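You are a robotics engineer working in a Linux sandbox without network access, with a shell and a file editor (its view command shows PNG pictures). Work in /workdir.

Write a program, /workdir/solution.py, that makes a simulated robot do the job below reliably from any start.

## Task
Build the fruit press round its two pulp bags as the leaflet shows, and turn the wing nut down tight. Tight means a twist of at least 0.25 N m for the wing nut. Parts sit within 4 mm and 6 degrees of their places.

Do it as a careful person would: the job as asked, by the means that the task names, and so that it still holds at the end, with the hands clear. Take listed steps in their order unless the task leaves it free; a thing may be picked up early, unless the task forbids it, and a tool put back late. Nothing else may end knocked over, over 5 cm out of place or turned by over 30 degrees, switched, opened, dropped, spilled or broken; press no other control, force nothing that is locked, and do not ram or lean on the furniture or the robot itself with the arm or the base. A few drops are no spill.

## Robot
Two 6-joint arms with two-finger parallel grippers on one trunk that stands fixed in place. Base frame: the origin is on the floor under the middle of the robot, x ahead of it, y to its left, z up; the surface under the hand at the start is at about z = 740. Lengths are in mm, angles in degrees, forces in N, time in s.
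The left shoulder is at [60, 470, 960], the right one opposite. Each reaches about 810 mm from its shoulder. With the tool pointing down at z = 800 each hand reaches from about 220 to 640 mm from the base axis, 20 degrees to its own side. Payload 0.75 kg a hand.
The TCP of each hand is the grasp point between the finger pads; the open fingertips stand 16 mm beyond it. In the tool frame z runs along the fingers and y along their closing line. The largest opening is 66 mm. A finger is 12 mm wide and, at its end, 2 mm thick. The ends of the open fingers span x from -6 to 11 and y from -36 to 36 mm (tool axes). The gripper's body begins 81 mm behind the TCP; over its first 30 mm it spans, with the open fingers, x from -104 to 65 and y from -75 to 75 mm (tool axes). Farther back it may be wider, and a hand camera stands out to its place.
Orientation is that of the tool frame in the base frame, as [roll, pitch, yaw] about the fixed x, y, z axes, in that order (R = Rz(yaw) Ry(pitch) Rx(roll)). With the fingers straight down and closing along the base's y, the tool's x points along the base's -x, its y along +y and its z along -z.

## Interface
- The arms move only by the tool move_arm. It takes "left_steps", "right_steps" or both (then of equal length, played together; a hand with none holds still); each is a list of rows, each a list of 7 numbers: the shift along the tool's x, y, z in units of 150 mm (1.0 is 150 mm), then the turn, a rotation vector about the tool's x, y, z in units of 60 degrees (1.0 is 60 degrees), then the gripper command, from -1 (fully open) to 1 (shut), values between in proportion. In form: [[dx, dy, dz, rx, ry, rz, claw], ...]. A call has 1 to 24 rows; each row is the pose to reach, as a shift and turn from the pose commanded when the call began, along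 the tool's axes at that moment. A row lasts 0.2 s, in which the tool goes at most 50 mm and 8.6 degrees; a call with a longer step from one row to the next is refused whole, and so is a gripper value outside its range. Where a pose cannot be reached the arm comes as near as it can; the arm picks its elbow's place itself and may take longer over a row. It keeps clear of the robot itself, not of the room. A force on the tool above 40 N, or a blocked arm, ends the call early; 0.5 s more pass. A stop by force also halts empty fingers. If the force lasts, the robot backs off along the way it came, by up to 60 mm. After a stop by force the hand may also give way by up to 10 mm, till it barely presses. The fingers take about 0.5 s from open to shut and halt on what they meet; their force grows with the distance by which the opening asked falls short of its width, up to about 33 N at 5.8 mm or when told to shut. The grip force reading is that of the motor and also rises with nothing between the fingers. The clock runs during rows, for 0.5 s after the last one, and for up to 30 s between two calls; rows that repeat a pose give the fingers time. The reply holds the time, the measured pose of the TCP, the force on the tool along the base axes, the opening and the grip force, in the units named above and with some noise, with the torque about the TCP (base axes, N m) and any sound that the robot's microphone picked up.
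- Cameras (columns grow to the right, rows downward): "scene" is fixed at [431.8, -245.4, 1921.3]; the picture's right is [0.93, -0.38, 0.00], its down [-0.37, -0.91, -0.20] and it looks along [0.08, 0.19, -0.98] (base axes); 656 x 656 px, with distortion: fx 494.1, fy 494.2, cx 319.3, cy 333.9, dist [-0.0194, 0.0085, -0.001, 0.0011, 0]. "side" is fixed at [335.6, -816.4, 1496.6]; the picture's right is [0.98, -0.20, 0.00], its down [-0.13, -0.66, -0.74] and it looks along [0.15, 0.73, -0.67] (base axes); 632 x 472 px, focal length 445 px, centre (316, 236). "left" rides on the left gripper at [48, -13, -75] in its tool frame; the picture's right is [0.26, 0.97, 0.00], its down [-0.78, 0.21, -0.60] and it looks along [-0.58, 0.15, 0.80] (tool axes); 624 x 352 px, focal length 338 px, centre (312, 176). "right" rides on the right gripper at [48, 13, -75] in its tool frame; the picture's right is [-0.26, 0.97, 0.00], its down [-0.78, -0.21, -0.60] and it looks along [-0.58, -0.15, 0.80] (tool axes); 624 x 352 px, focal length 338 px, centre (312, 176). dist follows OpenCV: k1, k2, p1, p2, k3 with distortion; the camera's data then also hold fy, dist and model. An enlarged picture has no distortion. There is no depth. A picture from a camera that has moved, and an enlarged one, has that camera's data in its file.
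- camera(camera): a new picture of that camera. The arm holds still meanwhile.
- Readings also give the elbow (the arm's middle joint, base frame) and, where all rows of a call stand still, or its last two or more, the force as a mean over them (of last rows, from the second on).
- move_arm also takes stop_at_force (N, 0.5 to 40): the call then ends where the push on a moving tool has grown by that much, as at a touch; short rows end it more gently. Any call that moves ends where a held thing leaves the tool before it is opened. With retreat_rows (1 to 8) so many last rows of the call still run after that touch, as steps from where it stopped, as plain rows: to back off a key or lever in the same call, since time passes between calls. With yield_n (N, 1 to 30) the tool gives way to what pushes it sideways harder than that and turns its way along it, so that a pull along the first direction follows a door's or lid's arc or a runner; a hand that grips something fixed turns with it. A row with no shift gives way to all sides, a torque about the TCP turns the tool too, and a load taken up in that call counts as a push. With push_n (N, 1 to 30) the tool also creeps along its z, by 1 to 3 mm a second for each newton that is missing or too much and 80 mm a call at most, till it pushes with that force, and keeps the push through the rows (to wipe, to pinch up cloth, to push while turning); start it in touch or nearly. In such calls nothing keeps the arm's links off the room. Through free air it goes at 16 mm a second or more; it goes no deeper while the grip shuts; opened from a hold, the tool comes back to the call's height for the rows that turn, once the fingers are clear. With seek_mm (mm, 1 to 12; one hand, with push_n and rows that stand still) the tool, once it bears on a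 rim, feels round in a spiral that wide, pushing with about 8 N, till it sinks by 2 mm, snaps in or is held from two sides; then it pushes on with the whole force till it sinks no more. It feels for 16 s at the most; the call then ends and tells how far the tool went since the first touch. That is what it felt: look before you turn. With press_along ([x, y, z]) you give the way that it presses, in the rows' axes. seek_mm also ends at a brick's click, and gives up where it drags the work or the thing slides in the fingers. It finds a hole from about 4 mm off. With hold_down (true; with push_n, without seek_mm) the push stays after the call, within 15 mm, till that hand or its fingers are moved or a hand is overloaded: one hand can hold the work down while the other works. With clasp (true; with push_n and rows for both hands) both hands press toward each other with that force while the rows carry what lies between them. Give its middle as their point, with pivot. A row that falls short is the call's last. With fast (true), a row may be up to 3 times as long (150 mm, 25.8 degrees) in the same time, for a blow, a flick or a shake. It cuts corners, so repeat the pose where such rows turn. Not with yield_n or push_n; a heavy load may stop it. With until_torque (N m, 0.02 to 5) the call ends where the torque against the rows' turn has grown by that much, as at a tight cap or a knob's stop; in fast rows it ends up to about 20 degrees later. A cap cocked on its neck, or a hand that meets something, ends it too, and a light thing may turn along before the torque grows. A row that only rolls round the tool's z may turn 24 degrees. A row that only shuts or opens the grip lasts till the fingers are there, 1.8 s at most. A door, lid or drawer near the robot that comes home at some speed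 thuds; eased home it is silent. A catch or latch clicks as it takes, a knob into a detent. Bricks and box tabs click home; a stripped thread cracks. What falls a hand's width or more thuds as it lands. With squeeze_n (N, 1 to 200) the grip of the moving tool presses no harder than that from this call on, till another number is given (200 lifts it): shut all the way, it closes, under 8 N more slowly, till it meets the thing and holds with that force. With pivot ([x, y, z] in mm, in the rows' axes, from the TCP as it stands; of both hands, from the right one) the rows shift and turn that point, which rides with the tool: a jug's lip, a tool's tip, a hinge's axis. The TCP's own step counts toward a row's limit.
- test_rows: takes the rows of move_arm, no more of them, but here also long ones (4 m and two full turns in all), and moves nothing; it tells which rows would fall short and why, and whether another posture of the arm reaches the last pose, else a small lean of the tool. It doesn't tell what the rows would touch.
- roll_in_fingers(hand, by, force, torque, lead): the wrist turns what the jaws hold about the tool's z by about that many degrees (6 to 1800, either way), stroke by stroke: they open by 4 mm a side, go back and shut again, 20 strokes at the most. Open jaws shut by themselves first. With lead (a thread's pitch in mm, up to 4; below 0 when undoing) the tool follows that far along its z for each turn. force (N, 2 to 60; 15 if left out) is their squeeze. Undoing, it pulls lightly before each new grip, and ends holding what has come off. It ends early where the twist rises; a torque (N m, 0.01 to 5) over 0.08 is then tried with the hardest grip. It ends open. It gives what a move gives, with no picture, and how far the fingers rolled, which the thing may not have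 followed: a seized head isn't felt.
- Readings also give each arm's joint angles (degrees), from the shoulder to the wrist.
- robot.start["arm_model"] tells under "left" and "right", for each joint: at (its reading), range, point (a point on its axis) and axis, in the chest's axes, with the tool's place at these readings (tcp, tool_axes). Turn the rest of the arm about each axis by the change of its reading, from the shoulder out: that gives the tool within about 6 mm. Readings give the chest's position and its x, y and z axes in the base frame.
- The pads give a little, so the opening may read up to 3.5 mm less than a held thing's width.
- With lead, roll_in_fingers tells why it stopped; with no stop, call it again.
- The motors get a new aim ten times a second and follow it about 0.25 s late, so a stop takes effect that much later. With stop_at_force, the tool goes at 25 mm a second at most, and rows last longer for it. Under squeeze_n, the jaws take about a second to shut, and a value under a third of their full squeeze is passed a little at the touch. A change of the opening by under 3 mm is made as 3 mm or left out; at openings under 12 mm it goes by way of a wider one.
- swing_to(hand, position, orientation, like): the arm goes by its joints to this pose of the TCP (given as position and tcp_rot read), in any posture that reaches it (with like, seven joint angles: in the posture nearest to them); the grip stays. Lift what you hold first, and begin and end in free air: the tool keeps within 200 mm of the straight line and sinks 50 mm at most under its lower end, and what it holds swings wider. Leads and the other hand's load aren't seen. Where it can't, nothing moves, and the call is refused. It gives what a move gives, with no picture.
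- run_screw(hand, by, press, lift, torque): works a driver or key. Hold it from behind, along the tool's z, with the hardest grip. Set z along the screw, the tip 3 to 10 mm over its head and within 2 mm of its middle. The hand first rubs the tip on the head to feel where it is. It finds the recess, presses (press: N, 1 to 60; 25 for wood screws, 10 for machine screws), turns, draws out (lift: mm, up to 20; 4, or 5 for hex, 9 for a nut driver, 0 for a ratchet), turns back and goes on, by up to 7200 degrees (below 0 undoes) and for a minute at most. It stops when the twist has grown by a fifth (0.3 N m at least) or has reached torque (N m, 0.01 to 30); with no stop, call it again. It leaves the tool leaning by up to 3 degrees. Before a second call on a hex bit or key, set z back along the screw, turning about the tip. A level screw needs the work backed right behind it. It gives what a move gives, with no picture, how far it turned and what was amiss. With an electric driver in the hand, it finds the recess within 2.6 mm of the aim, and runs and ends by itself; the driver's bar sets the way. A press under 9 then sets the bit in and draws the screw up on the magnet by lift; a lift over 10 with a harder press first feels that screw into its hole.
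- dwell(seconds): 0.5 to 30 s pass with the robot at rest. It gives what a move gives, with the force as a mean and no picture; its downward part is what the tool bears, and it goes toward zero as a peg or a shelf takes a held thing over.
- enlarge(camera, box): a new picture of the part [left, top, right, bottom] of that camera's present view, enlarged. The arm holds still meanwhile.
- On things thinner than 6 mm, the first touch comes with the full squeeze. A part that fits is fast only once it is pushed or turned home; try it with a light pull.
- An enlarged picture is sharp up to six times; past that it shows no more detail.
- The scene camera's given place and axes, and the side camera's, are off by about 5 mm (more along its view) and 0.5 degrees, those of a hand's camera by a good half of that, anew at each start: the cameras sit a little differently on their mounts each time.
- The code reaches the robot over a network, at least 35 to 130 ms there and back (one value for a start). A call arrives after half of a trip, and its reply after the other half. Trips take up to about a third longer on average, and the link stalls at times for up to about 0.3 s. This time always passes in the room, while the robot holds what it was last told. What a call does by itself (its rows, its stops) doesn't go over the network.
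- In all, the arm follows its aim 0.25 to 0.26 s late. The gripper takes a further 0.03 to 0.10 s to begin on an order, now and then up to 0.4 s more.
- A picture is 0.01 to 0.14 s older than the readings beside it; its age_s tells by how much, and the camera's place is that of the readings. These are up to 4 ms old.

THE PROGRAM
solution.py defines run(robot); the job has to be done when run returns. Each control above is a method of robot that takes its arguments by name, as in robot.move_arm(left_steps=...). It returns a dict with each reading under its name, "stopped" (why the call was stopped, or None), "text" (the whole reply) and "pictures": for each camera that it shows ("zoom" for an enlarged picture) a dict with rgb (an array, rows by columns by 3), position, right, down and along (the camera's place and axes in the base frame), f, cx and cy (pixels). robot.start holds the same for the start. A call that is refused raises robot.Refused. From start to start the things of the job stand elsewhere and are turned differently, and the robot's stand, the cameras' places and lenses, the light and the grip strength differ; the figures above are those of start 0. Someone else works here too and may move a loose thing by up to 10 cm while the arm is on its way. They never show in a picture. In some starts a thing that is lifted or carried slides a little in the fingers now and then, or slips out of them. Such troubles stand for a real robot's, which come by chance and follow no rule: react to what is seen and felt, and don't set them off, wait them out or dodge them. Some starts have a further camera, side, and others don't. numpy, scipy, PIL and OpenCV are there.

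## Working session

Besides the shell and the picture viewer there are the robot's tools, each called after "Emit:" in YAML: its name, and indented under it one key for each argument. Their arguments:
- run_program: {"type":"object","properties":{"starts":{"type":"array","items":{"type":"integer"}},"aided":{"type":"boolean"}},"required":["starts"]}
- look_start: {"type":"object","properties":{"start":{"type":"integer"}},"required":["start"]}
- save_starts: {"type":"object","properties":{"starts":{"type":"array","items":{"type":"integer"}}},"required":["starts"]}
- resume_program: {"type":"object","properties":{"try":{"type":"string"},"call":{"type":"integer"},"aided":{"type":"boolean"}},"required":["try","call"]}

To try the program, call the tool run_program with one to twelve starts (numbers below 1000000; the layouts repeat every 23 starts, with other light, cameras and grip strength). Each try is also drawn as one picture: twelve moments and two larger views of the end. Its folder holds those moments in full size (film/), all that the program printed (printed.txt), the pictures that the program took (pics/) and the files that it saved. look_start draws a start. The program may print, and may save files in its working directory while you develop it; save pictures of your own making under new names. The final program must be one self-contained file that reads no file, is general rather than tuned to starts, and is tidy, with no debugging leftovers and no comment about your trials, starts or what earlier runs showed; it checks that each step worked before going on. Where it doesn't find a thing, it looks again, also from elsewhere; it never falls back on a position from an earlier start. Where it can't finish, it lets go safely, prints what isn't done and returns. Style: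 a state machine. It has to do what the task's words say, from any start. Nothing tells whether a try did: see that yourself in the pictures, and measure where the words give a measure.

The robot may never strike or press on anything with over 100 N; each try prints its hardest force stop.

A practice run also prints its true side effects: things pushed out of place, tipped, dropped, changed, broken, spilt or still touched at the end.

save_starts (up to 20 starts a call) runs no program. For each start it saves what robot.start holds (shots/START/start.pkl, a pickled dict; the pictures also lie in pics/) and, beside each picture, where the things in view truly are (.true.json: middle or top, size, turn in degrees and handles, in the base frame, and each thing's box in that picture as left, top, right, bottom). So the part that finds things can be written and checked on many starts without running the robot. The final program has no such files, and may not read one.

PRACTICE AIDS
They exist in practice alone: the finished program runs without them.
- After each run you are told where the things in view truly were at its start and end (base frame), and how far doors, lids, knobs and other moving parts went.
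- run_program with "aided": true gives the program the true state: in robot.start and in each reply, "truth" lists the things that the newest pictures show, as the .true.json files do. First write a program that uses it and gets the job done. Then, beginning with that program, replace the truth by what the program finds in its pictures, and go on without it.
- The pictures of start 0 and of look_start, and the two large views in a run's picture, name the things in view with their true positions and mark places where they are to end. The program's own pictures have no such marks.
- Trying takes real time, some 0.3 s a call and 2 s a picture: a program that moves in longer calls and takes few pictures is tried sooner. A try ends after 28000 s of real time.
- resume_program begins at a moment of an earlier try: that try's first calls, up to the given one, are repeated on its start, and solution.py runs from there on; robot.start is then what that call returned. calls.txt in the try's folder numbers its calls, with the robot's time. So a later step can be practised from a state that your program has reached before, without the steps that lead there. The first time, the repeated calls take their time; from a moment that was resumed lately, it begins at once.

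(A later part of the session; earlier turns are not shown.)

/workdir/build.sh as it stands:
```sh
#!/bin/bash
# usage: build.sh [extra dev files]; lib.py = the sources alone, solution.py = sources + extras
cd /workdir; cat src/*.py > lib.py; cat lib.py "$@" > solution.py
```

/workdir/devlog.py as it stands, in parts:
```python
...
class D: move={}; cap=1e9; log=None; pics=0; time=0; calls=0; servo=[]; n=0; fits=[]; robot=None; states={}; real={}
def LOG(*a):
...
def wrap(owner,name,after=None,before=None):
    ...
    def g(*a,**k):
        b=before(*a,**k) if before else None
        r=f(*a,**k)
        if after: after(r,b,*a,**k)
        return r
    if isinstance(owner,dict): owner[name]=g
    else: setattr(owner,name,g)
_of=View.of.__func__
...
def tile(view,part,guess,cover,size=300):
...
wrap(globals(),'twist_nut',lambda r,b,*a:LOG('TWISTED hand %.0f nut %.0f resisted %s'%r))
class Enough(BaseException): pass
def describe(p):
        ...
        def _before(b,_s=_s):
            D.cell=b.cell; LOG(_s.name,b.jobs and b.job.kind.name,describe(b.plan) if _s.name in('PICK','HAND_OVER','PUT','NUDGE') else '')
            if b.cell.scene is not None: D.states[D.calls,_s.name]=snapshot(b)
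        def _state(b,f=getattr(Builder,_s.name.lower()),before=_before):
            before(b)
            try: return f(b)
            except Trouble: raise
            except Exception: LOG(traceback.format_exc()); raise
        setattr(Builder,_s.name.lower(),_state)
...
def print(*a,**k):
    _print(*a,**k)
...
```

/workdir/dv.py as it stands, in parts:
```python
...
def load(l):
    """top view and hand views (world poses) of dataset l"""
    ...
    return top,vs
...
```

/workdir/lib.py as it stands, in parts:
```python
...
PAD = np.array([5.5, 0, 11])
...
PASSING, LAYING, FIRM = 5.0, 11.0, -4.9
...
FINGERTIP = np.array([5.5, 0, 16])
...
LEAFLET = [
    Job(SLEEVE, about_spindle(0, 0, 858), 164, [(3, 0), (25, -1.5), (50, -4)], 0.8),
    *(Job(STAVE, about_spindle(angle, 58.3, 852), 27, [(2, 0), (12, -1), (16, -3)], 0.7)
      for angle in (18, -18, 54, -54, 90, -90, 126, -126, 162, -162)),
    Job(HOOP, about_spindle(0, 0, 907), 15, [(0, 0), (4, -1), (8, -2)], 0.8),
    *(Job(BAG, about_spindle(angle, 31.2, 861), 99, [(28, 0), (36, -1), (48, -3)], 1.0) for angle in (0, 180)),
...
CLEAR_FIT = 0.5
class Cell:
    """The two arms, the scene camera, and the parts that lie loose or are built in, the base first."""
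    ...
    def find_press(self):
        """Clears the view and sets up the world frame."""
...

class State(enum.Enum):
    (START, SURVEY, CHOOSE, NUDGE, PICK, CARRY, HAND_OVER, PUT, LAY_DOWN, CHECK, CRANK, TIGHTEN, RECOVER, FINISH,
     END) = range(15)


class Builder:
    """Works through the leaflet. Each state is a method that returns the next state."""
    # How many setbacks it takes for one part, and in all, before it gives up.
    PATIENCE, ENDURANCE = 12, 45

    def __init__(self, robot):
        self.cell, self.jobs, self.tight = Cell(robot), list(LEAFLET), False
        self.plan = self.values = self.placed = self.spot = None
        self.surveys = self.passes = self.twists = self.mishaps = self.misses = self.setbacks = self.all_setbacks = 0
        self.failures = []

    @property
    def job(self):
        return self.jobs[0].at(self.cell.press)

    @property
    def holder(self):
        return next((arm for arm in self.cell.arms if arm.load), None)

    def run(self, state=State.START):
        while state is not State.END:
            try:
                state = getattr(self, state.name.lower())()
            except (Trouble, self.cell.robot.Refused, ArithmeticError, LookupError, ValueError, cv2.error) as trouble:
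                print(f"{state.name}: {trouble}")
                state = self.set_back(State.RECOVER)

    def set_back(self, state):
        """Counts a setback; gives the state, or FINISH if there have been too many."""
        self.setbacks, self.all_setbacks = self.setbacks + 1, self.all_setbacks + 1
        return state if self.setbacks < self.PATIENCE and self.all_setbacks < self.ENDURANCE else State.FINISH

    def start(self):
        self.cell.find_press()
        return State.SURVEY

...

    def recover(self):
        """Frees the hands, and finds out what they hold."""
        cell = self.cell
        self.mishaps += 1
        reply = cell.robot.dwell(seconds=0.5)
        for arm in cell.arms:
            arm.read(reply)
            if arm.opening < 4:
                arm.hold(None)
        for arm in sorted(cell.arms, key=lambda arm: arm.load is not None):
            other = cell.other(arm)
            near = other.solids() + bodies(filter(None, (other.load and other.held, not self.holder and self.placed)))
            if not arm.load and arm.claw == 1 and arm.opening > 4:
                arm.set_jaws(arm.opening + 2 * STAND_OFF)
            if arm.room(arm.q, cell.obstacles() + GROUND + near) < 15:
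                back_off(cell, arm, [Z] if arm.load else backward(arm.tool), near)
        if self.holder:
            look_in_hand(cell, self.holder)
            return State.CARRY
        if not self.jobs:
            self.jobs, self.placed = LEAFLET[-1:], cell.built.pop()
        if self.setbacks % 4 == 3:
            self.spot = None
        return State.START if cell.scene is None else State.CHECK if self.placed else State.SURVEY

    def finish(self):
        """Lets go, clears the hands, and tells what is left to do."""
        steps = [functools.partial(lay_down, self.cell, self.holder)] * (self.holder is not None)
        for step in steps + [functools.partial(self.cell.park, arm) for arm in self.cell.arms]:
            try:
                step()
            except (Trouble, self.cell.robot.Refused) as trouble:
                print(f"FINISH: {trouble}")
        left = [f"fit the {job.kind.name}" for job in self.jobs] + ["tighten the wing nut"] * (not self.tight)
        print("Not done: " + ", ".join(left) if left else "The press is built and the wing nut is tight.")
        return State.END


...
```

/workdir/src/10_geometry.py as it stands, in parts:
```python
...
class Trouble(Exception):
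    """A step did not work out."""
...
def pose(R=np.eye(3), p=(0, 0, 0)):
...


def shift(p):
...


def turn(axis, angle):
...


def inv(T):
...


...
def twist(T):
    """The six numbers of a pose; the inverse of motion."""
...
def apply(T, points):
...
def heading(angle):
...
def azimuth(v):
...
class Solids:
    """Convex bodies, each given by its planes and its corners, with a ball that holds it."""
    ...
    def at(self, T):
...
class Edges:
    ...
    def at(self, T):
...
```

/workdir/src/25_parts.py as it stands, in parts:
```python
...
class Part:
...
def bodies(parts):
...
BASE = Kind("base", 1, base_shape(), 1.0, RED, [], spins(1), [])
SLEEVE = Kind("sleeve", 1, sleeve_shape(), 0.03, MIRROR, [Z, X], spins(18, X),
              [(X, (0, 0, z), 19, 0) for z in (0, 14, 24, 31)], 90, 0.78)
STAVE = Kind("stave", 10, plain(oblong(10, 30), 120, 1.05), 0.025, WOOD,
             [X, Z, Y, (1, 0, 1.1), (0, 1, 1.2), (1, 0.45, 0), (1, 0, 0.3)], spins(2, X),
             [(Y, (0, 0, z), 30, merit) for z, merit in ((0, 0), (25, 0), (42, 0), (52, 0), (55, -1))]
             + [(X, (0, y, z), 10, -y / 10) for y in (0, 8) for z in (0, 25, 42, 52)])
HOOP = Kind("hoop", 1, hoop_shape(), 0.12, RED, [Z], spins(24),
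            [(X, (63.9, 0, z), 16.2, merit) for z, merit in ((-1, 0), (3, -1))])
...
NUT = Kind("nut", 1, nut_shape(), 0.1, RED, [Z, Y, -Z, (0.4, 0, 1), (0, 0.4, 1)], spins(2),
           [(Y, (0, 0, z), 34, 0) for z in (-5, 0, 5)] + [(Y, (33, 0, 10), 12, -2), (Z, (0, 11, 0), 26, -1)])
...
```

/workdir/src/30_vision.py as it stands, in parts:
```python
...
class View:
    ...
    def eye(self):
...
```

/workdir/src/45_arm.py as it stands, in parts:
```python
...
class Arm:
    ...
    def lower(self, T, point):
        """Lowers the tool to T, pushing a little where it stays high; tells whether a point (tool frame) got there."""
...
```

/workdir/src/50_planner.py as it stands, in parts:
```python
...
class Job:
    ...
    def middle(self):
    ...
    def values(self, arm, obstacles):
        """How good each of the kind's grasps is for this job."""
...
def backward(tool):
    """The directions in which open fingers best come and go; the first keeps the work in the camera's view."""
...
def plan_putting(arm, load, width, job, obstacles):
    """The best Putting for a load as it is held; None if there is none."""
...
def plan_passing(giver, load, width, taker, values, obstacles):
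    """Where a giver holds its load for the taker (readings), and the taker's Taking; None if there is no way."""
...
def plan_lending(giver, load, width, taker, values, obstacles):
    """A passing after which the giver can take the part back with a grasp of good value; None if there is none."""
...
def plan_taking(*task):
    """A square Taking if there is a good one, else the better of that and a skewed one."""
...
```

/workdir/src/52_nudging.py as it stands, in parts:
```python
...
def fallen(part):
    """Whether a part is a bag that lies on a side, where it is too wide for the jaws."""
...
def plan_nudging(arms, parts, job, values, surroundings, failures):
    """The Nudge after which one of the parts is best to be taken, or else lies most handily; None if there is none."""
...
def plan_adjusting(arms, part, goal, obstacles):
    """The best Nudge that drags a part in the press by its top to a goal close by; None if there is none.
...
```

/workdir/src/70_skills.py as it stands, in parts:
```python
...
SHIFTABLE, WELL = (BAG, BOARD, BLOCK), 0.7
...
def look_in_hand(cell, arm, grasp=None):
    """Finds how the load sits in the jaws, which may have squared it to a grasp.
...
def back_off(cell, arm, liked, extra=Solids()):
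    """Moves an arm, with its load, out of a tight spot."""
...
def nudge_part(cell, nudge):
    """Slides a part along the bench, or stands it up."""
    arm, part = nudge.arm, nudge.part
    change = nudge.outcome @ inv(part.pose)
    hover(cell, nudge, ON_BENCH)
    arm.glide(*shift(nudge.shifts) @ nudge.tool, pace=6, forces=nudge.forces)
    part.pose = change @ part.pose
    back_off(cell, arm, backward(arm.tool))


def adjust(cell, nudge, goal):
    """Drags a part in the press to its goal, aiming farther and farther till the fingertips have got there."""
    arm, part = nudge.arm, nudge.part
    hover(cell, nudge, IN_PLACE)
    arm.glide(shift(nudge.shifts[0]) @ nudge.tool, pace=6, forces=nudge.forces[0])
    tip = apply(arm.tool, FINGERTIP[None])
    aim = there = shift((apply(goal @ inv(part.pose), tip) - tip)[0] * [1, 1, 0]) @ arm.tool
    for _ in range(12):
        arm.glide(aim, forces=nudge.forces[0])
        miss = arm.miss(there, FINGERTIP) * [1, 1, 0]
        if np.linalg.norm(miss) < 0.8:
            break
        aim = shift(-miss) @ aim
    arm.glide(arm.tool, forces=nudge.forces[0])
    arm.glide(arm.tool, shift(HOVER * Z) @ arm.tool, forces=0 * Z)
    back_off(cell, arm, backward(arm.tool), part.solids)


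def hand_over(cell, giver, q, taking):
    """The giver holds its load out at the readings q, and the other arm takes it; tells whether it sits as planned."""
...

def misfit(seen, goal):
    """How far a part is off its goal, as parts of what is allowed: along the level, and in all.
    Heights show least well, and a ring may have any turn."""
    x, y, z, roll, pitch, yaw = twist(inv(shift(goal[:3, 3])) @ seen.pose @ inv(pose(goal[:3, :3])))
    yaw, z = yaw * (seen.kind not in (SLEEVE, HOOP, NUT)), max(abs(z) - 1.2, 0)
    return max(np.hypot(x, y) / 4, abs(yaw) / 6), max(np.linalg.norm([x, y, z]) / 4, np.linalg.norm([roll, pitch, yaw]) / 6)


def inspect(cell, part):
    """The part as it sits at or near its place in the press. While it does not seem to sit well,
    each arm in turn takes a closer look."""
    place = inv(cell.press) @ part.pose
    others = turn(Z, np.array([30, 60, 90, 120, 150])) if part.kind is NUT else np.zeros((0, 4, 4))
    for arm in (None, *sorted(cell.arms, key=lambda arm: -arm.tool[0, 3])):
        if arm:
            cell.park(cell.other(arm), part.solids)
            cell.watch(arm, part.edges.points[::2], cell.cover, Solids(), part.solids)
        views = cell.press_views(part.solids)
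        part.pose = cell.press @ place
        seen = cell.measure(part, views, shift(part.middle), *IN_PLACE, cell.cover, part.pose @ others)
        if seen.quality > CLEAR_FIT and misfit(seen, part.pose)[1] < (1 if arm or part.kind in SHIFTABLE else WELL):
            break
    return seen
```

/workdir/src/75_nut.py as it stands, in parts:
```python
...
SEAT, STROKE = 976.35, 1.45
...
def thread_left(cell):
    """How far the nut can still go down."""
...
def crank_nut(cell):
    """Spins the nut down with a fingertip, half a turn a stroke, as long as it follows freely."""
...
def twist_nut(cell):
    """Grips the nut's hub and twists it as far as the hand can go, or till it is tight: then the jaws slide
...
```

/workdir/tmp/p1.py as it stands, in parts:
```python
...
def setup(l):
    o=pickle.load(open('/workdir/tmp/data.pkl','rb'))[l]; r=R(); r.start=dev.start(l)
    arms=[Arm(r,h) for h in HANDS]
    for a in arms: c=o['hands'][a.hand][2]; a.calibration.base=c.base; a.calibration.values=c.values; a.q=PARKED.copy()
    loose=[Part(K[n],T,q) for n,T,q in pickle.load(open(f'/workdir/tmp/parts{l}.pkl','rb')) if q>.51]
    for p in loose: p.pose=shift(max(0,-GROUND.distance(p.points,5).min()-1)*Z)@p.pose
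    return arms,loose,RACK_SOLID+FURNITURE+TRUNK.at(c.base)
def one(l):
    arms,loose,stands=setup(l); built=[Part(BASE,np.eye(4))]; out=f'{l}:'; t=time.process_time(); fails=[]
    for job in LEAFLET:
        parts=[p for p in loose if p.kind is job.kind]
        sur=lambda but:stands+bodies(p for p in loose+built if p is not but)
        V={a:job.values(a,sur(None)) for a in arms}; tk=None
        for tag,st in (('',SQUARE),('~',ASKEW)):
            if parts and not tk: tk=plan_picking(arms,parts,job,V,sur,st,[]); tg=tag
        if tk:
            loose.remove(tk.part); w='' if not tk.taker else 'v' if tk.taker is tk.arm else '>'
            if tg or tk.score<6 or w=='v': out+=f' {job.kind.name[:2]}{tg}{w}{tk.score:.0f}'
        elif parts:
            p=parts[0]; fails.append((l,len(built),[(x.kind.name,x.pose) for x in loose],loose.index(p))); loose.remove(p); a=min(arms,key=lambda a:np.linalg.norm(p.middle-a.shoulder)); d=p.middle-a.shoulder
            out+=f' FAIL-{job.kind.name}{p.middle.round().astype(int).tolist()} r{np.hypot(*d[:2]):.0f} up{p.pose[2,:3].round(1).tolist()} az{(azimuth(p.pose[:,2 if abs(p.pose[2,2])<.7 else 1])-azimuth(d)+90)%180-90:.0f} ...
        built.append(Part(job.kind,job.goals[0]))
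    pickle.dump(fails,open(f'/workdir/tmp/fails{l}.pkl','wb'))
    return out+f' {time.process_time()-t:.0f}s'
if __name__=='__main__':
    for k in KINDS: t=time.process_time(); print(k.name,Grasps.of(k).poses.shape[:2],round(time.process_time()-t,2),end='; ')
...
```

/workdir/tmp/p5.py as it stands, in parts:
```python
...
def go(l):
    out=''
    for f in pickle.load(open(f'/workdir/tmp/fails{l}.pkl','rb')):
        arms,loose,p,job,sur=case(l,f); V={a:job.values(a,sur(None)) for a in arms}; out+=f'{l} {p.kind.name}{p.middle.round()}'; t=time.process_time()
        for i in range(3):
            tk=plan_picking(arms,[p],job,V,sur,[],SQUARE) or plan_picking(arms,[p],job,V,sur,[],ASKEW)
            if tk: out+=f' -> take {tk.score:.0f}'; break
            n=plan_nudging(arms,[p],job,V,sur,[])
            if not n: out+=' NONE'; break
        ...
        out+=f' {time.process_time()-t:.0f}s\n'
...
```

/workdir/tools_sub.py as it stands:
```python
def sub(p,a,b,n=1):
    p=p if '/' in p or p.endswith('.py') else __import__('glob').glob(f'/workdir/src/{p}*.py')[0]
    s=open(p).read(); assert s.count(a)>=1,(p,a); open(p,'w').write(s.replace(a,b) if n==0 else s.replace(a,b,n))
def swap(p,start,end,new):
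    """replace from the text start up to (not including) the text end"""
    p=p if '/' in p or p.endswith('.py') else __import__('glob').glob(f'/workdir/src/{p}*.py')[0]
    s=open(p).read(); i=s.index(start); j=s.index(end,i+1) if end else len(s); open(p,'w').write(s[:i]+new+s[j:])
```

```bash
cd /workdir && cat > tmp/e3.py <<'E'
from tools_sub import *
swap('70','def misfit(','def inspect(','''def misfit(seen, goal):
    """How far a part is off its goal, in units of what is allowed: along the level, and out of it.
    Heights show least well, and a ring may have any turn."""
    x, y, z, roll, pitch, yaw = twist(shift(-goal[:3, 3]) @ seen.pose @ pose(goal[:3, :3].T))
    yaw = 0 if seen.kind in (SLEEVE, HOOP, NUT) else abs(yaw)
    return max(np.hypot(x, y) / 4, yaw / 6), max((abs(z) - 0.7) / 4, np.hypot(roll, pitch) / 6)


''')
sub('70','misfit(seen, part.pose)[1] < (1 if arm or part.kind in SHIFTABLE else WELL)','max(misfit(seen, part.pose)) < (1 if arm else WELL)')
sub('70','''    back_off(cell, arm, backward(arm.tool), part.solids)


def hand_over''','''    back_off(cell, arm, backward(arm.tool))


def hand_over''')
swap('80','class State(','    def recover(','''class State(enum.Enum):
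    (START, SURVEY, CHOOSE, NUDGE, PICK, EXAMINE, CARRY, HAND_OVER, PUT, LAY_DOWN, CHECK, ADJUST, CRANK, TIGHTEN,
     RECOVER, FINISH, END) = range(17)


class Builder:
    """Works through the leaflet. Each state is a method that returns the next state."""
    # How many setbacks it takes for one part, and in all, before it gives up.
    PATIENCE, ENDURANCE = 15, 60

    def __init__(self, robot):
        self.cell, self.jobs, self.tight = Cell(robot), list(LEAFLET), False
        self.plan = self.values = self.placed = self.spot = self.troubled = None
        self.surveys = self.passes = self.adjustments = self.twists = 0
        self.mishaps = self.misses = self.setbacks = self.all_setbacks = 0
        self.failures, self.flaws = [], []

    @property
    def job(self):
        return self.jobs[0].at(self.cell.press)

    @property
    def holder(self):
        return next((arm for arm in self.cell.arms if arm.load), None)

    def run(self, state=State.START):
        while state is not State.END:
            try:
                state = getattr(self, state.name.lower())()
            except (Trouble, self.cell.robot.Refused, ArithmeticError, LookupError, ValueError, cv2.error) as trouble:
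                print(f"{state.name}: {trouble}")
                self.troubled, state = state, self.set_back(State.RECOVER)

    def set_back(self, state):
        """Counts a setback; gives the state, or FINISH if there have been too many."""
        self.setbacks, self.all_setbacks = self.setbacks + 1, self.all_setbacks + 1
        return state if self.setbacks < self.PATIENCE and self.all_setbacks < self.ENDURANCE else State.FINISH

    def start(self):
        self.cell.find_press()
        return State.SURVEY

    def survey(self):
        """Looks round the spot where something went otherwise than planned, or else all over the bench."""
        spot, self.spot = self.spot, None
        self.surveys += 1
        self.cell.survey(30 * heading(137 * self.surveys) * (self.surveys > 1), spot)
        return State.CHOOSE

    def rate_grasps(self):
        self.values = {arm: self.job.values(arm, self.cell.obstacles()) for arm in self.cell.arms}

    def choose(self):
        """Plans to take a part for the next place, or to move one so that it can be taken.
        One that lies on the press goes first; if it is stuck in the place itself, it has to stay."""
        cell, job = self.cell, self.job
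        parts = [part for part in cell.loose if part.kind is job.kind]
        if not parts:
            raise Trouble(f"no {job.kind.name} is in view")
        self.rate_grasps()
        on_press = [part for part in parts if np.hypot(*part.middle[:2]) < 100 and part.middle[2] > 800]
        for some in filter(None, (on_press, parts)):
            task = cell.arms, some, job, self.values, cell.obstacles, self.failures
            self.plan = (self.misses % 3 == 2 and plan_nudging(*task)) or plan_taking(*task) or plan_nudging(*task)
            if self.plan:
                return State.NUDGE if isinstance(self.plan, Nudge) else State.PICK
            for part in on_press:
                if np.linalg.norm(part.middle - job.middle) < 15:
                    cell.loose.remove(part)
                    self.flaws.append(f"set a {part.kind.name} right")
                    return self.build_in(part)
        raise Trouble(f"no {job.kind.name} can be taken")

    def attempt(self, skill):
        """Carries out the plan for a loose part; if that fails, the part has to be found anew."""
        part, tool = self.plan.part, self.plan.tool
        self.spot = part.middle
        try:
            return skill(self.cell, self.plan)
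        except Trouble:
            self.failures.append(tool)
            self.misses, part.quality = self.misses + 1, 0.0
            raise

    def nudge(self):
        tool = self.plan.tool
        self.attempt(nudge_part)
        self.failures.append(tool)
        self.misses, self.spot = 0, self.plan.part.middle
        return self.set_back(State.SURVEY)

    def pick(self):
        self.passes = self.mishaps = self.adjustments = 0
        return State.CARRY if self.attempt(pick) else State.EXAMINE

    def examine(self):
        examine(self.cell, self.holder)
        return State.CARRY

    def carry(self):
        """Plans to put the load in its place, else to pass it to the other hand, else to lay it down."""
        arm, other, obstacles = self.holder, self.cell.other(self.holder), self.cell.obstacles()
        self.placed = self.spot = None
        if self.mishaps >= 3:
            return State.LAY_DOWN
        hold = arm, arm.load, arm.width
        putting, passing = plan_putting(*hold, self.job, obstacles), None
        poor = not self.passes and putting and putting.score < self.values[other].max() - PASSING - 2
        if poor or (not putting and self.passes < 4):
            passing = plan_passing(*hold, other, self.values[other], obstacles)
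        if not putting and not passing and self.passes < 3 and arm.load.kind.weight < LIGHT:
            passing = plan_lending(*hold, other, self.values[arm], obstacles)
        self.plan = passing or putting
        return State.HAND_OVER if passing else State.PUT if putting else State.LAY_DOWN

    def hand_over(self):
        as_planned = hand_over(self.cell, self.holder, *self.plan)
        self.passes += 1
        return State.CARRY if as_planned else State.EXAMINE

    def put(self):
        self.placed = Part(self.job.kind, self.plan.goal)
        put(self.cell, self.holder, self.job, self.plan, self.placed)
        return State.CHECK

    def lay_down(self):
        self.spot = lay_down(self.cell, self.holder).middle
        return self.set_back(State.SURVEY)

    def check(self):
        """Measures the part that was just put; it may need shifting, or taking out again."""
        cell, seen = self.cell, inspect(self.cell, self.placed)
        level, height = misfit(seen, self.placed.pose)
        if seen.quality > CLEAR_FIT and seen.kind in SHIFTABLE and WELL < level < 3 and height < 1 and self.adjustments < 3:
            self.plan = plan_adjusting(cell.arms, seen, self.placed.pose, cell.obstacles())
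            if self.plan:
                return State.ADJUST
        self.placed = None
        if seen.quality < CLEAR_FIT:
            raise Trouble(f"the {seen.kind.name} is not in its place")
        if max(level, height) < 1:
            return self.build_in(seen)
        print(f"CHECK: the {seen.kind.name} does not sit right")
        cell.loose.append(seen)
        return self.set_back(State.CHOOSE)

    def adjust(self):
        self.adjustments += 1
        self.cell.loose.append(self.plan.part)
        try:
            adjust(self.cell, self.plan, self.placed.pose)
        finally:
            self.cell.loose.remove(self.plan.part)
        return State.CHECK

    def build_in(self, part):
        self.cell.built.append(part)
        self.jobs.pop(0)
        self.setbacks = self.misses = 0
        return State.CHOOSE if self.jobs else State.CRANK

    def crank(self):
        if thread_left(self.cell) > STROKE:
            crank_nut(self.cell)
        return State.TIGHTEN

    def tighten(self):
        """The nut is tight when, at the end of its thread, it stands still against a full twist."""
        turned, went, resisted = twist_nut(self.cell)
        self.twists += 1
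        if went > 8 and self.twists < 40:
            return State.CRANK
        self.tight = went <= 8 and (resisted or turned > went + 30) and thread_left(self.cell) < 1
        return State.FINISH if self.tight else self.set_back(State.CRANK)

''')
sub('80','''            look_in_hand(cell, self.holder)
            return State.CARRY''','''            return State.CARRY if self.troubled is State.EXAMINE else State.EXAMINE''')
sub('80','''left = [f"fit the {job.kind.name}" for job in self.jobs] + ''','''left = self.flaws + [f"fit the {job.kind.name}" for job in self.jobs] + ''')
# devlog
sub('./devlog.py','''    if isinstance(p,Nudge): return f'nudge {p.part.kind.name}{p.part.middle.round()} {p.arm.hand} tip{apply(p.tool,FINGERTIP[None])[0].round()} dir{p.tool[:3,2].round(2).tolist()} bearing{p.bearing.round()} stroke{p.stroke.round()} to{p.outcome[:3,3].round()} score {p.score:.1f}\'''',
'''    if isinstance(p,Nudge): return f'nudge {"TIP " if p.opening else ""}{p.part.kind.name}{p.part.middle.round()} {p.arm.hand} tip{apply(p.tool,FINGERTIP[None])[0].round()} dir{p.tool[:3,2].round(2).tolist()} stroke{p.shifts[-1].round()} to{p.outcome[:3,3].round()} score {p.score:.1f}\'''')
sub('./devlog.py',"('PICK','HAND_OVER','PUT','NUDGE')","('PICK','HAND_OVER','PUT','NUDGE','ADJUST')")
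sub('./devlog.py','''        b=before(*a,**k) if before else None
        r=f(*a,**k)
        if after: after(r,b,*a,**k)
''','''        b=before(*a,**k) if before else None
        r=f(*a,**k)
        try:
            if after: after(r,b,*a,**k)
        except Exception: LOG('LOGGING',traceback.format_exc()[-300:])
''')
sub('./devlog.py','''            before(b)
            try: return f(b)
            except Trouble: raise
''','''            try: before(b)
            except Exception: LOG('LOGGING',traceback.format_exc()[-300:])
            try: return f(b)
            except Trouble as e:
                if 'sent' in str(e) or 'reach' in str(e): LOG('  q',[a.q.round() for a in b.cell.arms],[f.name for f in traceback.extract_tb(e.__traceback__)])
                raise
''')
sub('./devlog.py',"class Enough(BaseException): pass",'''def _seated(r,T0,arm,T):
    who=sys._getframe(2).f_code.co_name
    if who=='examine': LOG('  EXAMINED moved',twist(shift(-PAD)@arm.load.pose@inv(T0)@shift(PAD)),'pad',apply(inv(arm.load.pose),PAD[None])[0])
wrap(globals(),'seat',_seated,lambda arm,T:arm.load.pose.copy())
def _examined(r,b,cell,arm):
    D.n+=1; os.makedirs('fits',exist_ok=True); cv2.imwrite(f'fits/{D.n:03d}.jpg',np.hstack([tile(v,arm.held,arm.held,Solids()) for v in D.lv[-4:]]),[1,88]); LOG(f'  fit{D.n} examine')
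D.lv=[]
wrap(globals(),'load_views',lambda r,b,*a:setattr(D,'lv',D.lv[-2:]+r))
wrap(globals(),'examine',_examined)
wrap(globals(),'standing_out',lambda r,b,*a:LOG('  STANDING OUT',azimuth(np.array(r[:3])).round()))
wrap(globals(),'inspect',lambda r,b,cell,part:LOG('  MISFIT',r.kind.name,np.round(misfit(r,part.pose),2).tolist(),twist(shift(-part.middle)@r.pose@pose(part.pose[:3,:3].T))))
class Enough(BaseException): pass''')
sub('./st','PICK|NUDGE|','PICK|NUDGE|ADJUST|EXAMINE|')
E
PYTHONPATH=. python tmp/e3.py && ./build.sh && cat tmp/p1.py | head -30 && cat > tmp/t1.py <<'E'
import sys; sys.path.insert(0,'/workdir/tmp')
from p4 import *
def go(l):
    out=''; arms,loose,stands=setup(l); built=[Part(BASE,np.eye(4))]+[Part(j.kind,j.goals[0]) for j in LEAFLET[:12]]
    loose=[p for p in loose if p.kind not in (STAVE,SLEEVE,HOOP)]
    sur=lambda but:stands+bodies(p for p in loose+built if p is not but); job=LEAFLET[12]; V={a:job.values(a,sur(None)) for a in arms}
    for p in [p for p in loose if fallen(p)]:
        out+=f'{l} {p.kind.name}{p.middle.round()} ax{p.pose[:3,2].round(1)} up{p.pose[2,0]:.1f}'; t=time.process_time()
        for i in range(5):
            tk=plan_taking(arms,[p],job,V,sur,[])
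            if tk: out+=f' -> take {tk.score:.0f}'; break
            n=plan_nudging(arms,[p],job,V,sur,[])
            if not n: out+=' NONE'; break
            out+=f'\n   {"TIP" if n.opening else "slide"} {n.arm.hand[0]} tip{apply(n.tool,FINGERTIP[None])[0].round()} dir{n.tool[:3,2].round(1)} x{n.tool[2,0]:.1f} q{n.q.round()} stroke{n.shifts[-1].round()} to {n.outcome[:3,3].round()} ax{n.outcome[:3,2].round(1)} sc {n.score:.1f}'; p.pose=n.outcome
        out+=f' {time.process_time()-t:.0f}s\n'
    return out.replace('  ',' ').replace('. ',' ').replace('.]',']')
if __name__=='__main__':
    from multiprocessing import Pool
    for o in Pool(2).imap(go,list(map(int,sys.argv[1:])) or range(23)): print(o,end='')
E
./py tmp/t1.py 1 4 7 9 10 16 19
```

```text
from dv import *
import sys
K={k.name:k for k in KINDS}
class R: pass
def setup(l):
    o=pickle.load(open('/workdir/tmp/data.pkl','rb'))[l]; r=R(); r.start=dev.start(l)
    arms=[Arm(r,h) for h in HANDS]
    for a in arms: c=o['hands'][a.hand][2]; a.calibration.base=c.base; a.calibration.values=c.values; a.q=PARKED.copy()
    loose=[Part(K[n],T,q) for n,T,q in pickle.load(open(f'/workdir/tmp/parts{l}.pkl','rb')) if q>.51]
    for p in loose: p.pose=shift(max(0,-GROUND.distance(p.points,5).min()-1)*Z)@p.pose
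    return arms,loose,RACK_SOLID+FURNITURE+TRUNK.at(c.base)
def one(l):
    arms,loose,stands=setup(l); built=[Part(BASE,np.eye(4))]; out=f'{l}:'; t=time.process_time(); fails=[]
    for job in LEAFLET:
        parts=[p for p in loose if p.kind is job.kind]
        sur=lambda but:stands+bodies(p for p in loose+built if p is not but)
        V={a:job.values(a,sur(None)) for a in arms}; tk=None
        for tag,st in (('',SQUARE),('~',ASKEW)):
            if parts and not tk: tk=plan_picking(arms,parts,job,V,sur,st,[]); tg=tag
        if tk:
            loose.remove(tk.part); w='' if not tk.taker else 'v' if tk.taker is tk.arm else '>'
            if tg or tk.score<6 or w=='v': out+=f' {job.kind.name[:2]}{tg}{w}{tk.score:.0f}'
        elif parts:
            p=parts[0]; fails.append((l,len(built),[(x.kind.name,x.pose) for x in loose],loose.index(p))); loose.remove(p); a=min(arms,key=lambda a:np.linalg.norm(p.middle-a.shoulder)); d=p.middle-a.shoulder
            out+=f' FAIL-{job.kind.name}{p.middle.round().astype(int).tolist()} r{np.hypot(*d[:2]):.0f} up{p.pose[2,:3].round(1).tolist()} az{(azimuth(p.pose[:,2 if abs(p.pose[2,2])<.7 else 1])-azimuth(d)+90)%180-90:.0f}'.replace(', ',',')
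        built.append(Part(job.kind,job.goals[0]))
    pickle.dump(fails,open(f'/workdir/tmp/fails{l}.pkl','wb'))
    return out+f' {time.process_time()-t:.0f}s'
if __name__=='__main__':
    for k in KINDS: t=time.process_time(); print(k.name,Grasps.of(k).poses.shape[:2],round(time.process_time()-t,2),end='; ')
1 bag[ -30 -477 762] ax[ 0.7 -0.7 0.1] up-1.0
  slide r tip[ -84 -461 764] dir[ 0.3 -0.2 -0.9] x-0.0 q[ 14 28 114 -42 30 -4] stroke[ 61 -59 -0] to [ 31 -511 762] ax[ 1 -0.3 0.1] sc 2.7
  TIP r tip[  0 -503 789] dir[ 0.7 -0.2 -0.7] x-0.7 q[  7  31 117 -132  22 148] stroke[-59 16 -33] to [ -27 -495 782] ax[ 0 -0 1] sc 2.3 -> take 5 6s
4 bag[ 174 -315 763] ax[-1 -0.2 -0.1] up1.0
  slide r tip[ 127 -335 765] dir[ 0.7 0.5 -0.5] x-0.9 q[ 1 45 101 -48 -38 38] stroke[ 54 -11 -0] to [ 220 -313 763] ax[-0.9 -0.5 -0.1] sc 3.3
  TIP r tip[ 192 -328 791] dir[ 0.5 0.3 -0.8] x-0.5 q[  6  53  61 -154 -43 151] stroke[-55 -30 -31] to [ 166 -342 784] ax[-0 -0 -1] sc 3.9 -> take 4 9s
7 bag[ 174 -351 762] ax[-1 -0.3 -0.1] up1.0
  slide r tip[ 129 -377 763] dir[ 0.5 0.3 -0.8] x-0.0 q[-0 47 82 47 26 30] stroke[55 -4 -0] to [ 218 -343 762] ax[-0.8 -0.6 -0.1] sc 2.6
  TIP r tip[ 193 -361 790] dir[ 0.5 0.4 -0.8] x0.6 q[ -1 55 64 46 36 118] stroke[-51 -36 -31] to [ 168 -379 783] ax[-0 -0 -1] sc 4.8 -> take 10 5s
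9 bag[ 152 -135 762] ax[ 0.5 0.8 -0 ] up-0.9
  slide r tip[ 108 -166 767] dir[ 0.4 0.4 -0.8] x-0.0 q[22 52 70 28 29 42] stroke[ 6 29 0] to [ 163 -114 762] ax[ 0.7 0.7 -0 ] sc 3.9
  slide r tip[ 114 -136 767] dir[ 0.4 0.4 -0.8] x0.6 q[ 25 55 65 25 30 136] stroke[12 27 0] to [177 -95 762] ax[ 0.8 0.6 -0 ] sc 3.0
  slide r tip[ 152 -146 763] dir[ 0.7 0.1 -0.7] x-0.0 q[ 32 58 65 121 -20 -20] stroke[29 8 0] to [196 -84 762] ax[ 0.7 0.7 -0 ] sc 0.9 -> take -3 10s
10 bag[ 31 -494 761] ax[ 0.1 1 -0.1] up-1.0
  slide r tip[  2 -441 769] dir[ 0.1 -0.6 -0.8] x-0.0 q[ 16 42 88 -40 63 32] stroke[-12 -27 -0] to [ 29 -513 761] ax[-0.2 1 -0.1] sc 4.0
  slide r tip[ 43 -561 766] dir[ 0 0 -1] x0.0 q[-13 44 75  0 60 64] stroke[-15 26  0] to [ 16 -486 761] ax[-0.1 1 -0.1] sc 4.0
  slide r tip[ -21 -439 769] dir[ 0.1 -0.6 -0.8] x-0.0 q[ 17 39 95 -41 61 35] stroke[ -7 -29 -0] to [ 17 -506 761] ax[-0.3 0.9 -0.1] sc 4.1
  slide r tip[ 40 -551 766] dir[-0  0.2 -1 ] x-0.0 q[-16 47 72 13 66 -26] stroke[-19 23  0] to [  1 -481 761] ax[-0.3 1 -0.1] sc 4.0
  slide r tip[ -45 -441 769] dir[ 0.3 -0.5 -0.8] x-0.0 q[ 18 31 113 -54 45 33] stroke[ -2 -30 -0] to [  5 -500 761] ax[-0.5 0.9 -0.1] sc 4.1 14s
16 bag[ 165 -271 761] ax[0.7 0.7 0.1] up-1.0
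  slide r tip[ 115 -293 769] dir[ 0.3 0.5 -0.8] x-0.0 q[ 4 51 72 48 43 10] stroke[12 27 0] to [ 180 -253 761] ax[0.8 0.6 0.1] sc 4.0
  slide r tip[ 142 -286 757] dir[ 0.5 0.4 -0.8] x-0.0 q[ 8 52 71 40 30 35] stroke[53 13 0] to [ 225 -232 761] ax[0.6 0.8 0.1] sc 1.4
  TIP r tip[ 204 -256 788] dir[ 0.5 0.6 -0.7] x-0.7 q[ 6 64 48 55 43 -75] stroke[-40 -47 -32] to [ 185 -278 781] ax[0 0 1] sc 2.2 -> take 3 10s
19 bag[ 168 -341 769] ax[-0.8 -0.6 0.1] up1.0
  slide r tip[ 119 -358 774] dir[ 0.5 0.6 -0.7] x-0.0 q[ -6 48 84 78 41 -18] stroke[53 15 0] to [ 221 -326 769] ax[-0.8 -0.6 0.1] sc 3.1
  TIP r tip[ 198 -343 801] dir[ 0.5 0.4 -0.8] x-0.6 q[ 0 54 61 44 38 -59] stroke[-54 -39 -25] to [ 170 -364 796] ax[-0 -0 -1] sc 4.8 -> take 9 6s
```

```bash
cd /workdir && ls && wc -l src/*.py && cat src/52_nudging.py
```

```text
build.sh
dev.py
devlog.py
devstarts.py
dv.py
exp1.py
exp2.py
exp3.py
exp4.py
exp5.py
exp6.py
exp_arm.py
exp_arm2.py
exp_ba.py
exp_ba2.py
exp_fit.py
fv.py
kin.py
lg
lib.py
mock.py
mock0.py
off.py
pics
py
rs.py
runs
shots
solution.py
src
st
start0
tmp
tools_mont.py
tools_sub.py
   296 src/10_geometry.py
    20 src/20_kit.py
   151 src/25_parts.py
   347 src/30_vision.py
   144 src/35_finder.py
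   202 src/40_arm_model.py
   240 src/45_arm.py
   398 src/50_planner.py
   151 src/52_nudging.py
    19 src/55_leaflet.py
   187 src/60_cell.py
   323 src/70_skills.py
   136 src/75_nut.py
   218 src/80_machine.py
  2832 total


# ---------------------------------------------------------------- planning to move a part with the fingertips

FINGERTIP, HOVER = np.array([5.5, 0, 16]), 7.0
# Parts under this weight may be dragged along the bench by their top, and passed to and fro.
LIGHT = 0.06
# Standing a bag up: how far it has turned, how far the fingertips are from the edge that it turns on
# (as a part of the first distance), and how hard they press down and draw.
TIPPING = np.array([(0, 1, 8, 0), (0, 1, 8, 3), (15, 0.99, 6, 1), (30, 0.97, 3.5, 0), (45, 0.95, 2, 0),
                    (60, 0.92, 2, 0), (75, 0.9, 2, 0), (88, 0.88, 2, 0)])


class Nudge(Taking):
    """How the fingertips move a part without holding it. They come to it like in a Taking, go through
    shifts from there, exerting a force at each, and leave it at the pose outcome."""

    def __init__(self, arm, part, tool, opening, q, score, shifts, forces, outcome):
        super().__init__(arm, part, inv(part.pose) @ tool, None, opening, 0.0, q, score)
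        self.shifts, self.forces, self.outcome = np.array(shifts), np.array(forces), outcome


def flats(part):
    """Spots on a part, with their normals, that are wide enough for a fingertip."""
    spots, normals = apply(part.pose, part.kind.points), part.kind.normals @ part.pose[:3, :3].T
    around = 7 * unit(np.cross(normals[:, None], np.vstack([np.eye(3), -np.eye(3)])))
    wide = part.solids.distance((spots - 3 * normals)[:, None] + around, 1).max(1) < 0
    return spots[wide], normals[wide]


def handholds(part, count=12):
    """Spots far apart, with their normals, to drag a light part by its top or to push a part by its side."""
    spots, normals = flats(part)
    height = GROUND.distance(spots)
    good = (((normals[:, 2] > 0.65) & (part.kind.weight < LIGHT))
            | ((np.abs(normals[:, 2]) < 0.3) & (height > 11) & (height < 28)))
    spots, normals, chosen = spots[good], normals[good], [0][:good.sum()]
    while len(chosen) < min(count, len(spots)):
        chosen.append(np.linalg.norm(spots[:, None] - spots[chosen], axis=2).min(1).argmax())
    return zip(spots[chosen], normals[chosen])


def slides(part, spot, strokes, steps=8):
    """A part's poses (stroke, step) while a fingertip that sticks to a spot on it makes straight strokes."""
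    gyration = 0.72 * ((part.points - part.middle)[:, :2] ** 2).sum(1).max()
    poses = [part.pose + np.zeros((len(strokes), 1, 1))]
    for step in range(steps):
        contact = spot + strokes * step / steps
        lever = (contact - poses[-1][:, :3, 3]) * [1, 1, 0]
        spin = np.cross(lever, strokes / steps)[:, 2] / (gyration + (lever ** 2).sum(1))
        poses.append(shift(contact + strokes / steps) @ turn(Z, np.degrees(spin)) @ shift(-contact) @ poses[-1])
    return np.stack(poses[1:], 1)


def unhindered(part, poses, obstacles):
    """Whether a part can go through the poses (last stack axis) without running into anything."""
    barrier = obstacles + GROUND
    sunk = np.minimum(barrier.distance(apply(part.pose, part.kind.dots), 0), 0)
    return (barrier.distance(apply(poses, part.kind.dots), 0) - sunk).min((-1, -2)) > -1.5


def stroking(arm, part, spot, normal, strokes, outcomes, obstacles):
    """For each stroke the best Nudge, if any, by which the shut fingers make it from a spot on a part."""
    aims = (turn(Z, azimuth(part.middle - arm.shoulder) + np.arange(-100, 101, 20))[:, None, None]
            @ turn(Y, np.arange(120, 181, 12))[:, None] @ turn(Z, np.array([0, 180, 90, -90]))).reshape(-1, 4, 4)
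    tools, touch = shift(spot + HOVER * normal) @ aims @ shift(-FINGERTIP), -HOVER * normal
    scores = appraise(arm, tools[:, None], 0.0, obstacles + part.solids)[0] + np.abs(aims[:, 2, 0]) - 2 * aims[:, :3, 2] @ normal
    tools, on_top = tools[ranked(scores, 24)[::2]], normal[2] > 0.5
    for stroke, outcome in zip(strokes, outcomes):
        scores, q = appraise(arm, shift(touch + np.outer((0, 0.3, 0.65, 1), stroke)) @ tools[:, None], 0.0, obstacles)
        for i in ranked(scores - 0.1 * np.arange(len(tools)), 1):
            yield Nudge(arm, part, tools[i], 0.0, q[i], scores[i] - np.linalg.norm(stroke) / 40,
                        [touch, touch + stroke, stroke], on_top * np.array([-6 * Z, 2 * unit(stroke) - 6 * Z, 0 * Z]), outcome)


def slidings(arm, part, obstacles):
    """The Nudges by which an arm can slide a part along the bench."""
    for spot, normal in handholds(part):
        ways = AROUND[AROUND @ (spot - part.middle) > -20] if normal[2] > 0.5 else heading(azimuth(-normal) + np.array([0, 20, -20]))
        strokes = np.vstack([length * ways for length in (30, 55, 85, 120)])
        poses = slides(part, spot, strokes)
        free = unhindered(part, poses, obstacles) & (poses[:, -1, 0, 3] > -200) & (np.abs(poses[:, -1, 1, 3]) < 520)
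        yield from stroking(arm, part, spot, normal, strokes[free], poses[free, -1], obstacles)


def fallen(part):
    """Whether a part is a bag that lies on a side, where it is too wide for the jaws."""
    return part.kind is BAG and abs(part.pose[2, 2]) < 0.4


def tippings(arm, part, obstacles):
    """The Nudges that stand a fallen bag on an end: two fingertips press on it near that end and draw it over."""
    angles, radii, down, along = TIPPING.T
    pitches, flips = np.array(list(itertools.product((50, 42, 58, 66), (0, 180)))).T
    for way in np.outer((1, -1), part.pose[:3, 2])[:2 * fallen(part)]:
        ahead, up = unit(way * [1, 1, 0]), unit(Z - way[2] * way)
        hinge, axis = part.middle + 43 * way - 19.5 * up, np.cross(Z, ahead)
        tips = hinge + radii[:, None] * (rot(np.outer(angles, axis)) @ (42 * up - 13 * way))
        poses = shift(hinge) @ turn(axis, np.linspace(0, angle_between(way, -Z), 7)) @ shift(-hinge) @ part.pose
        foot = apply(poses[-1], part.kind.corners)
        foot = foot[foot[:, 2] < poses[-1, 2, 3]]
        if not unhindered(part, shift(4 * Z) @ poses[1:], obstacles.grown(3)) or np.ptp(GROUND.distance(foot + 14 * Z)) > 4:
            continue
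        shifts = np.vstack([tips, tips[-1] + 15 * ahead + 8 * Z]) - tips[0] - HOVER * Z
        tools = shift(tips[0] + HOVER * Z) @ pointing(azimuth(ahead), pitches, flips) @ shift(-FINGERTIP)
        scores, q = appraise(arm, shift(shifts[[0, 3, 5, 7, 8]]) @ tools[:, None], 24.0, obstacles)
        forces = np.vstack([np.outer(along, ahead) - np.outer(down, Z), 0 * Z])
        scores = scores - np.abs(pitches - 50) / 10
        yield from (Nudge(arm, part, tools[i], 24.0, q[i], scores[i], shifts, forces, poses[-1]) for i in ranked(scores, 2))


def prospect(arms, nudge, obstacles):
    """How handily a part will lie after a Nudge."""
    moved = Part(nudge.part.kind, nudge.outcome)
    if fallen(moved):
        ease = max((then.score for arm in arms for then in tippings(arm, moved, obstacles)), default=-12) - 20
    else:
        ease = np.sort(pick_options(nudge.arm, moved, obstacles, *SQUARE[0])[0] + Grasps.of(moved.kind).merits)[-40:].clip(-12).mean()
    return (ease + obstacles.distance(moved.points, 40).mean() / 4 - 10 * pinned(moved, obstacles)
            - max(np.linalg.norm(moved.middle - nudge.arm.shoulder) - 600, 0) / 8)


def plan_nudging(arms, parts, job, values, surroundings, failures):
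    """The Nudge after which one of the parts is best to be taken, or else lies most handily; None if there is none."""
    nudges = [nudge for part in parts for arm in arms if np.linalg.norm(part.middle - arm.shoulder) < 830
              for sort in (tippings, slidings) for nudge in sort(arm, part, surroundings(part))]
    distinct = {}
    for nudge in nudges:
        nudge.score -= 7 * likeness(nudge.tool, failures)
    for nudge in sorted(nudges, key=lambda nudge: nudge.score):
        distinct[tuple((twist(nudge.outcome @ inv(nudge.part.pose) @ shift(nudge.part.middle)) / 14).round())] = nudge
    ranking = sorted(distinct.values(), key=lambda nudge: -nudge.score - prospect(arms, nudge, surroundings(nudge.part)))
    possible = [nudge for nudge in ranking[:25] if nudge.find_way(surroundings(nudge.part))]
    return next((nudge for nudge in possible[:10]
                 if plan_picking(arms, [Part(job.kind, nudge.outcome)], job, values,
                                 lambda _: surroundings(nudge.part), [], SQUARE)), next(iter(possible), None))


def plan_adjusting(arms, part, goal, obstacles):
    """The best Nudge that drags a part in the press by its top to a goal close by; None if there is none.
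    From its trailing end, a tall part is least likely to tip."""
    spots, normals = flats(part)
    nudges, way = [], unit((goal[:3, 3] - part.middle) * [1, 1, 0])
    for spot in spots[normals[:, 2] > 0.9]:
        stroke = (apply(goal @ inv(part.pose), spot[None]) - spot) * [1, 1, 0]
        outcomes = slides(part, spot, stroke)[:, -1]
        left = np.linalg.norm(apply(outcomes[0] - goal, part.kind.corners)[:, :2], axis=1).max()
        for nudge in (nudge for arm in arms for nudge in stroking(arm, part, spot, Z, stroke, outcomes, obstacles)):
            nudge.score -= 2 * left + (spot - part.middle) @ way / 8
            nudges.append(nudge)
    return next((nudge for nudge in sorted(nudges, key=lambda nudge: -nudge.score)[:10] if nudge.find_way(obstacles)), None)
```

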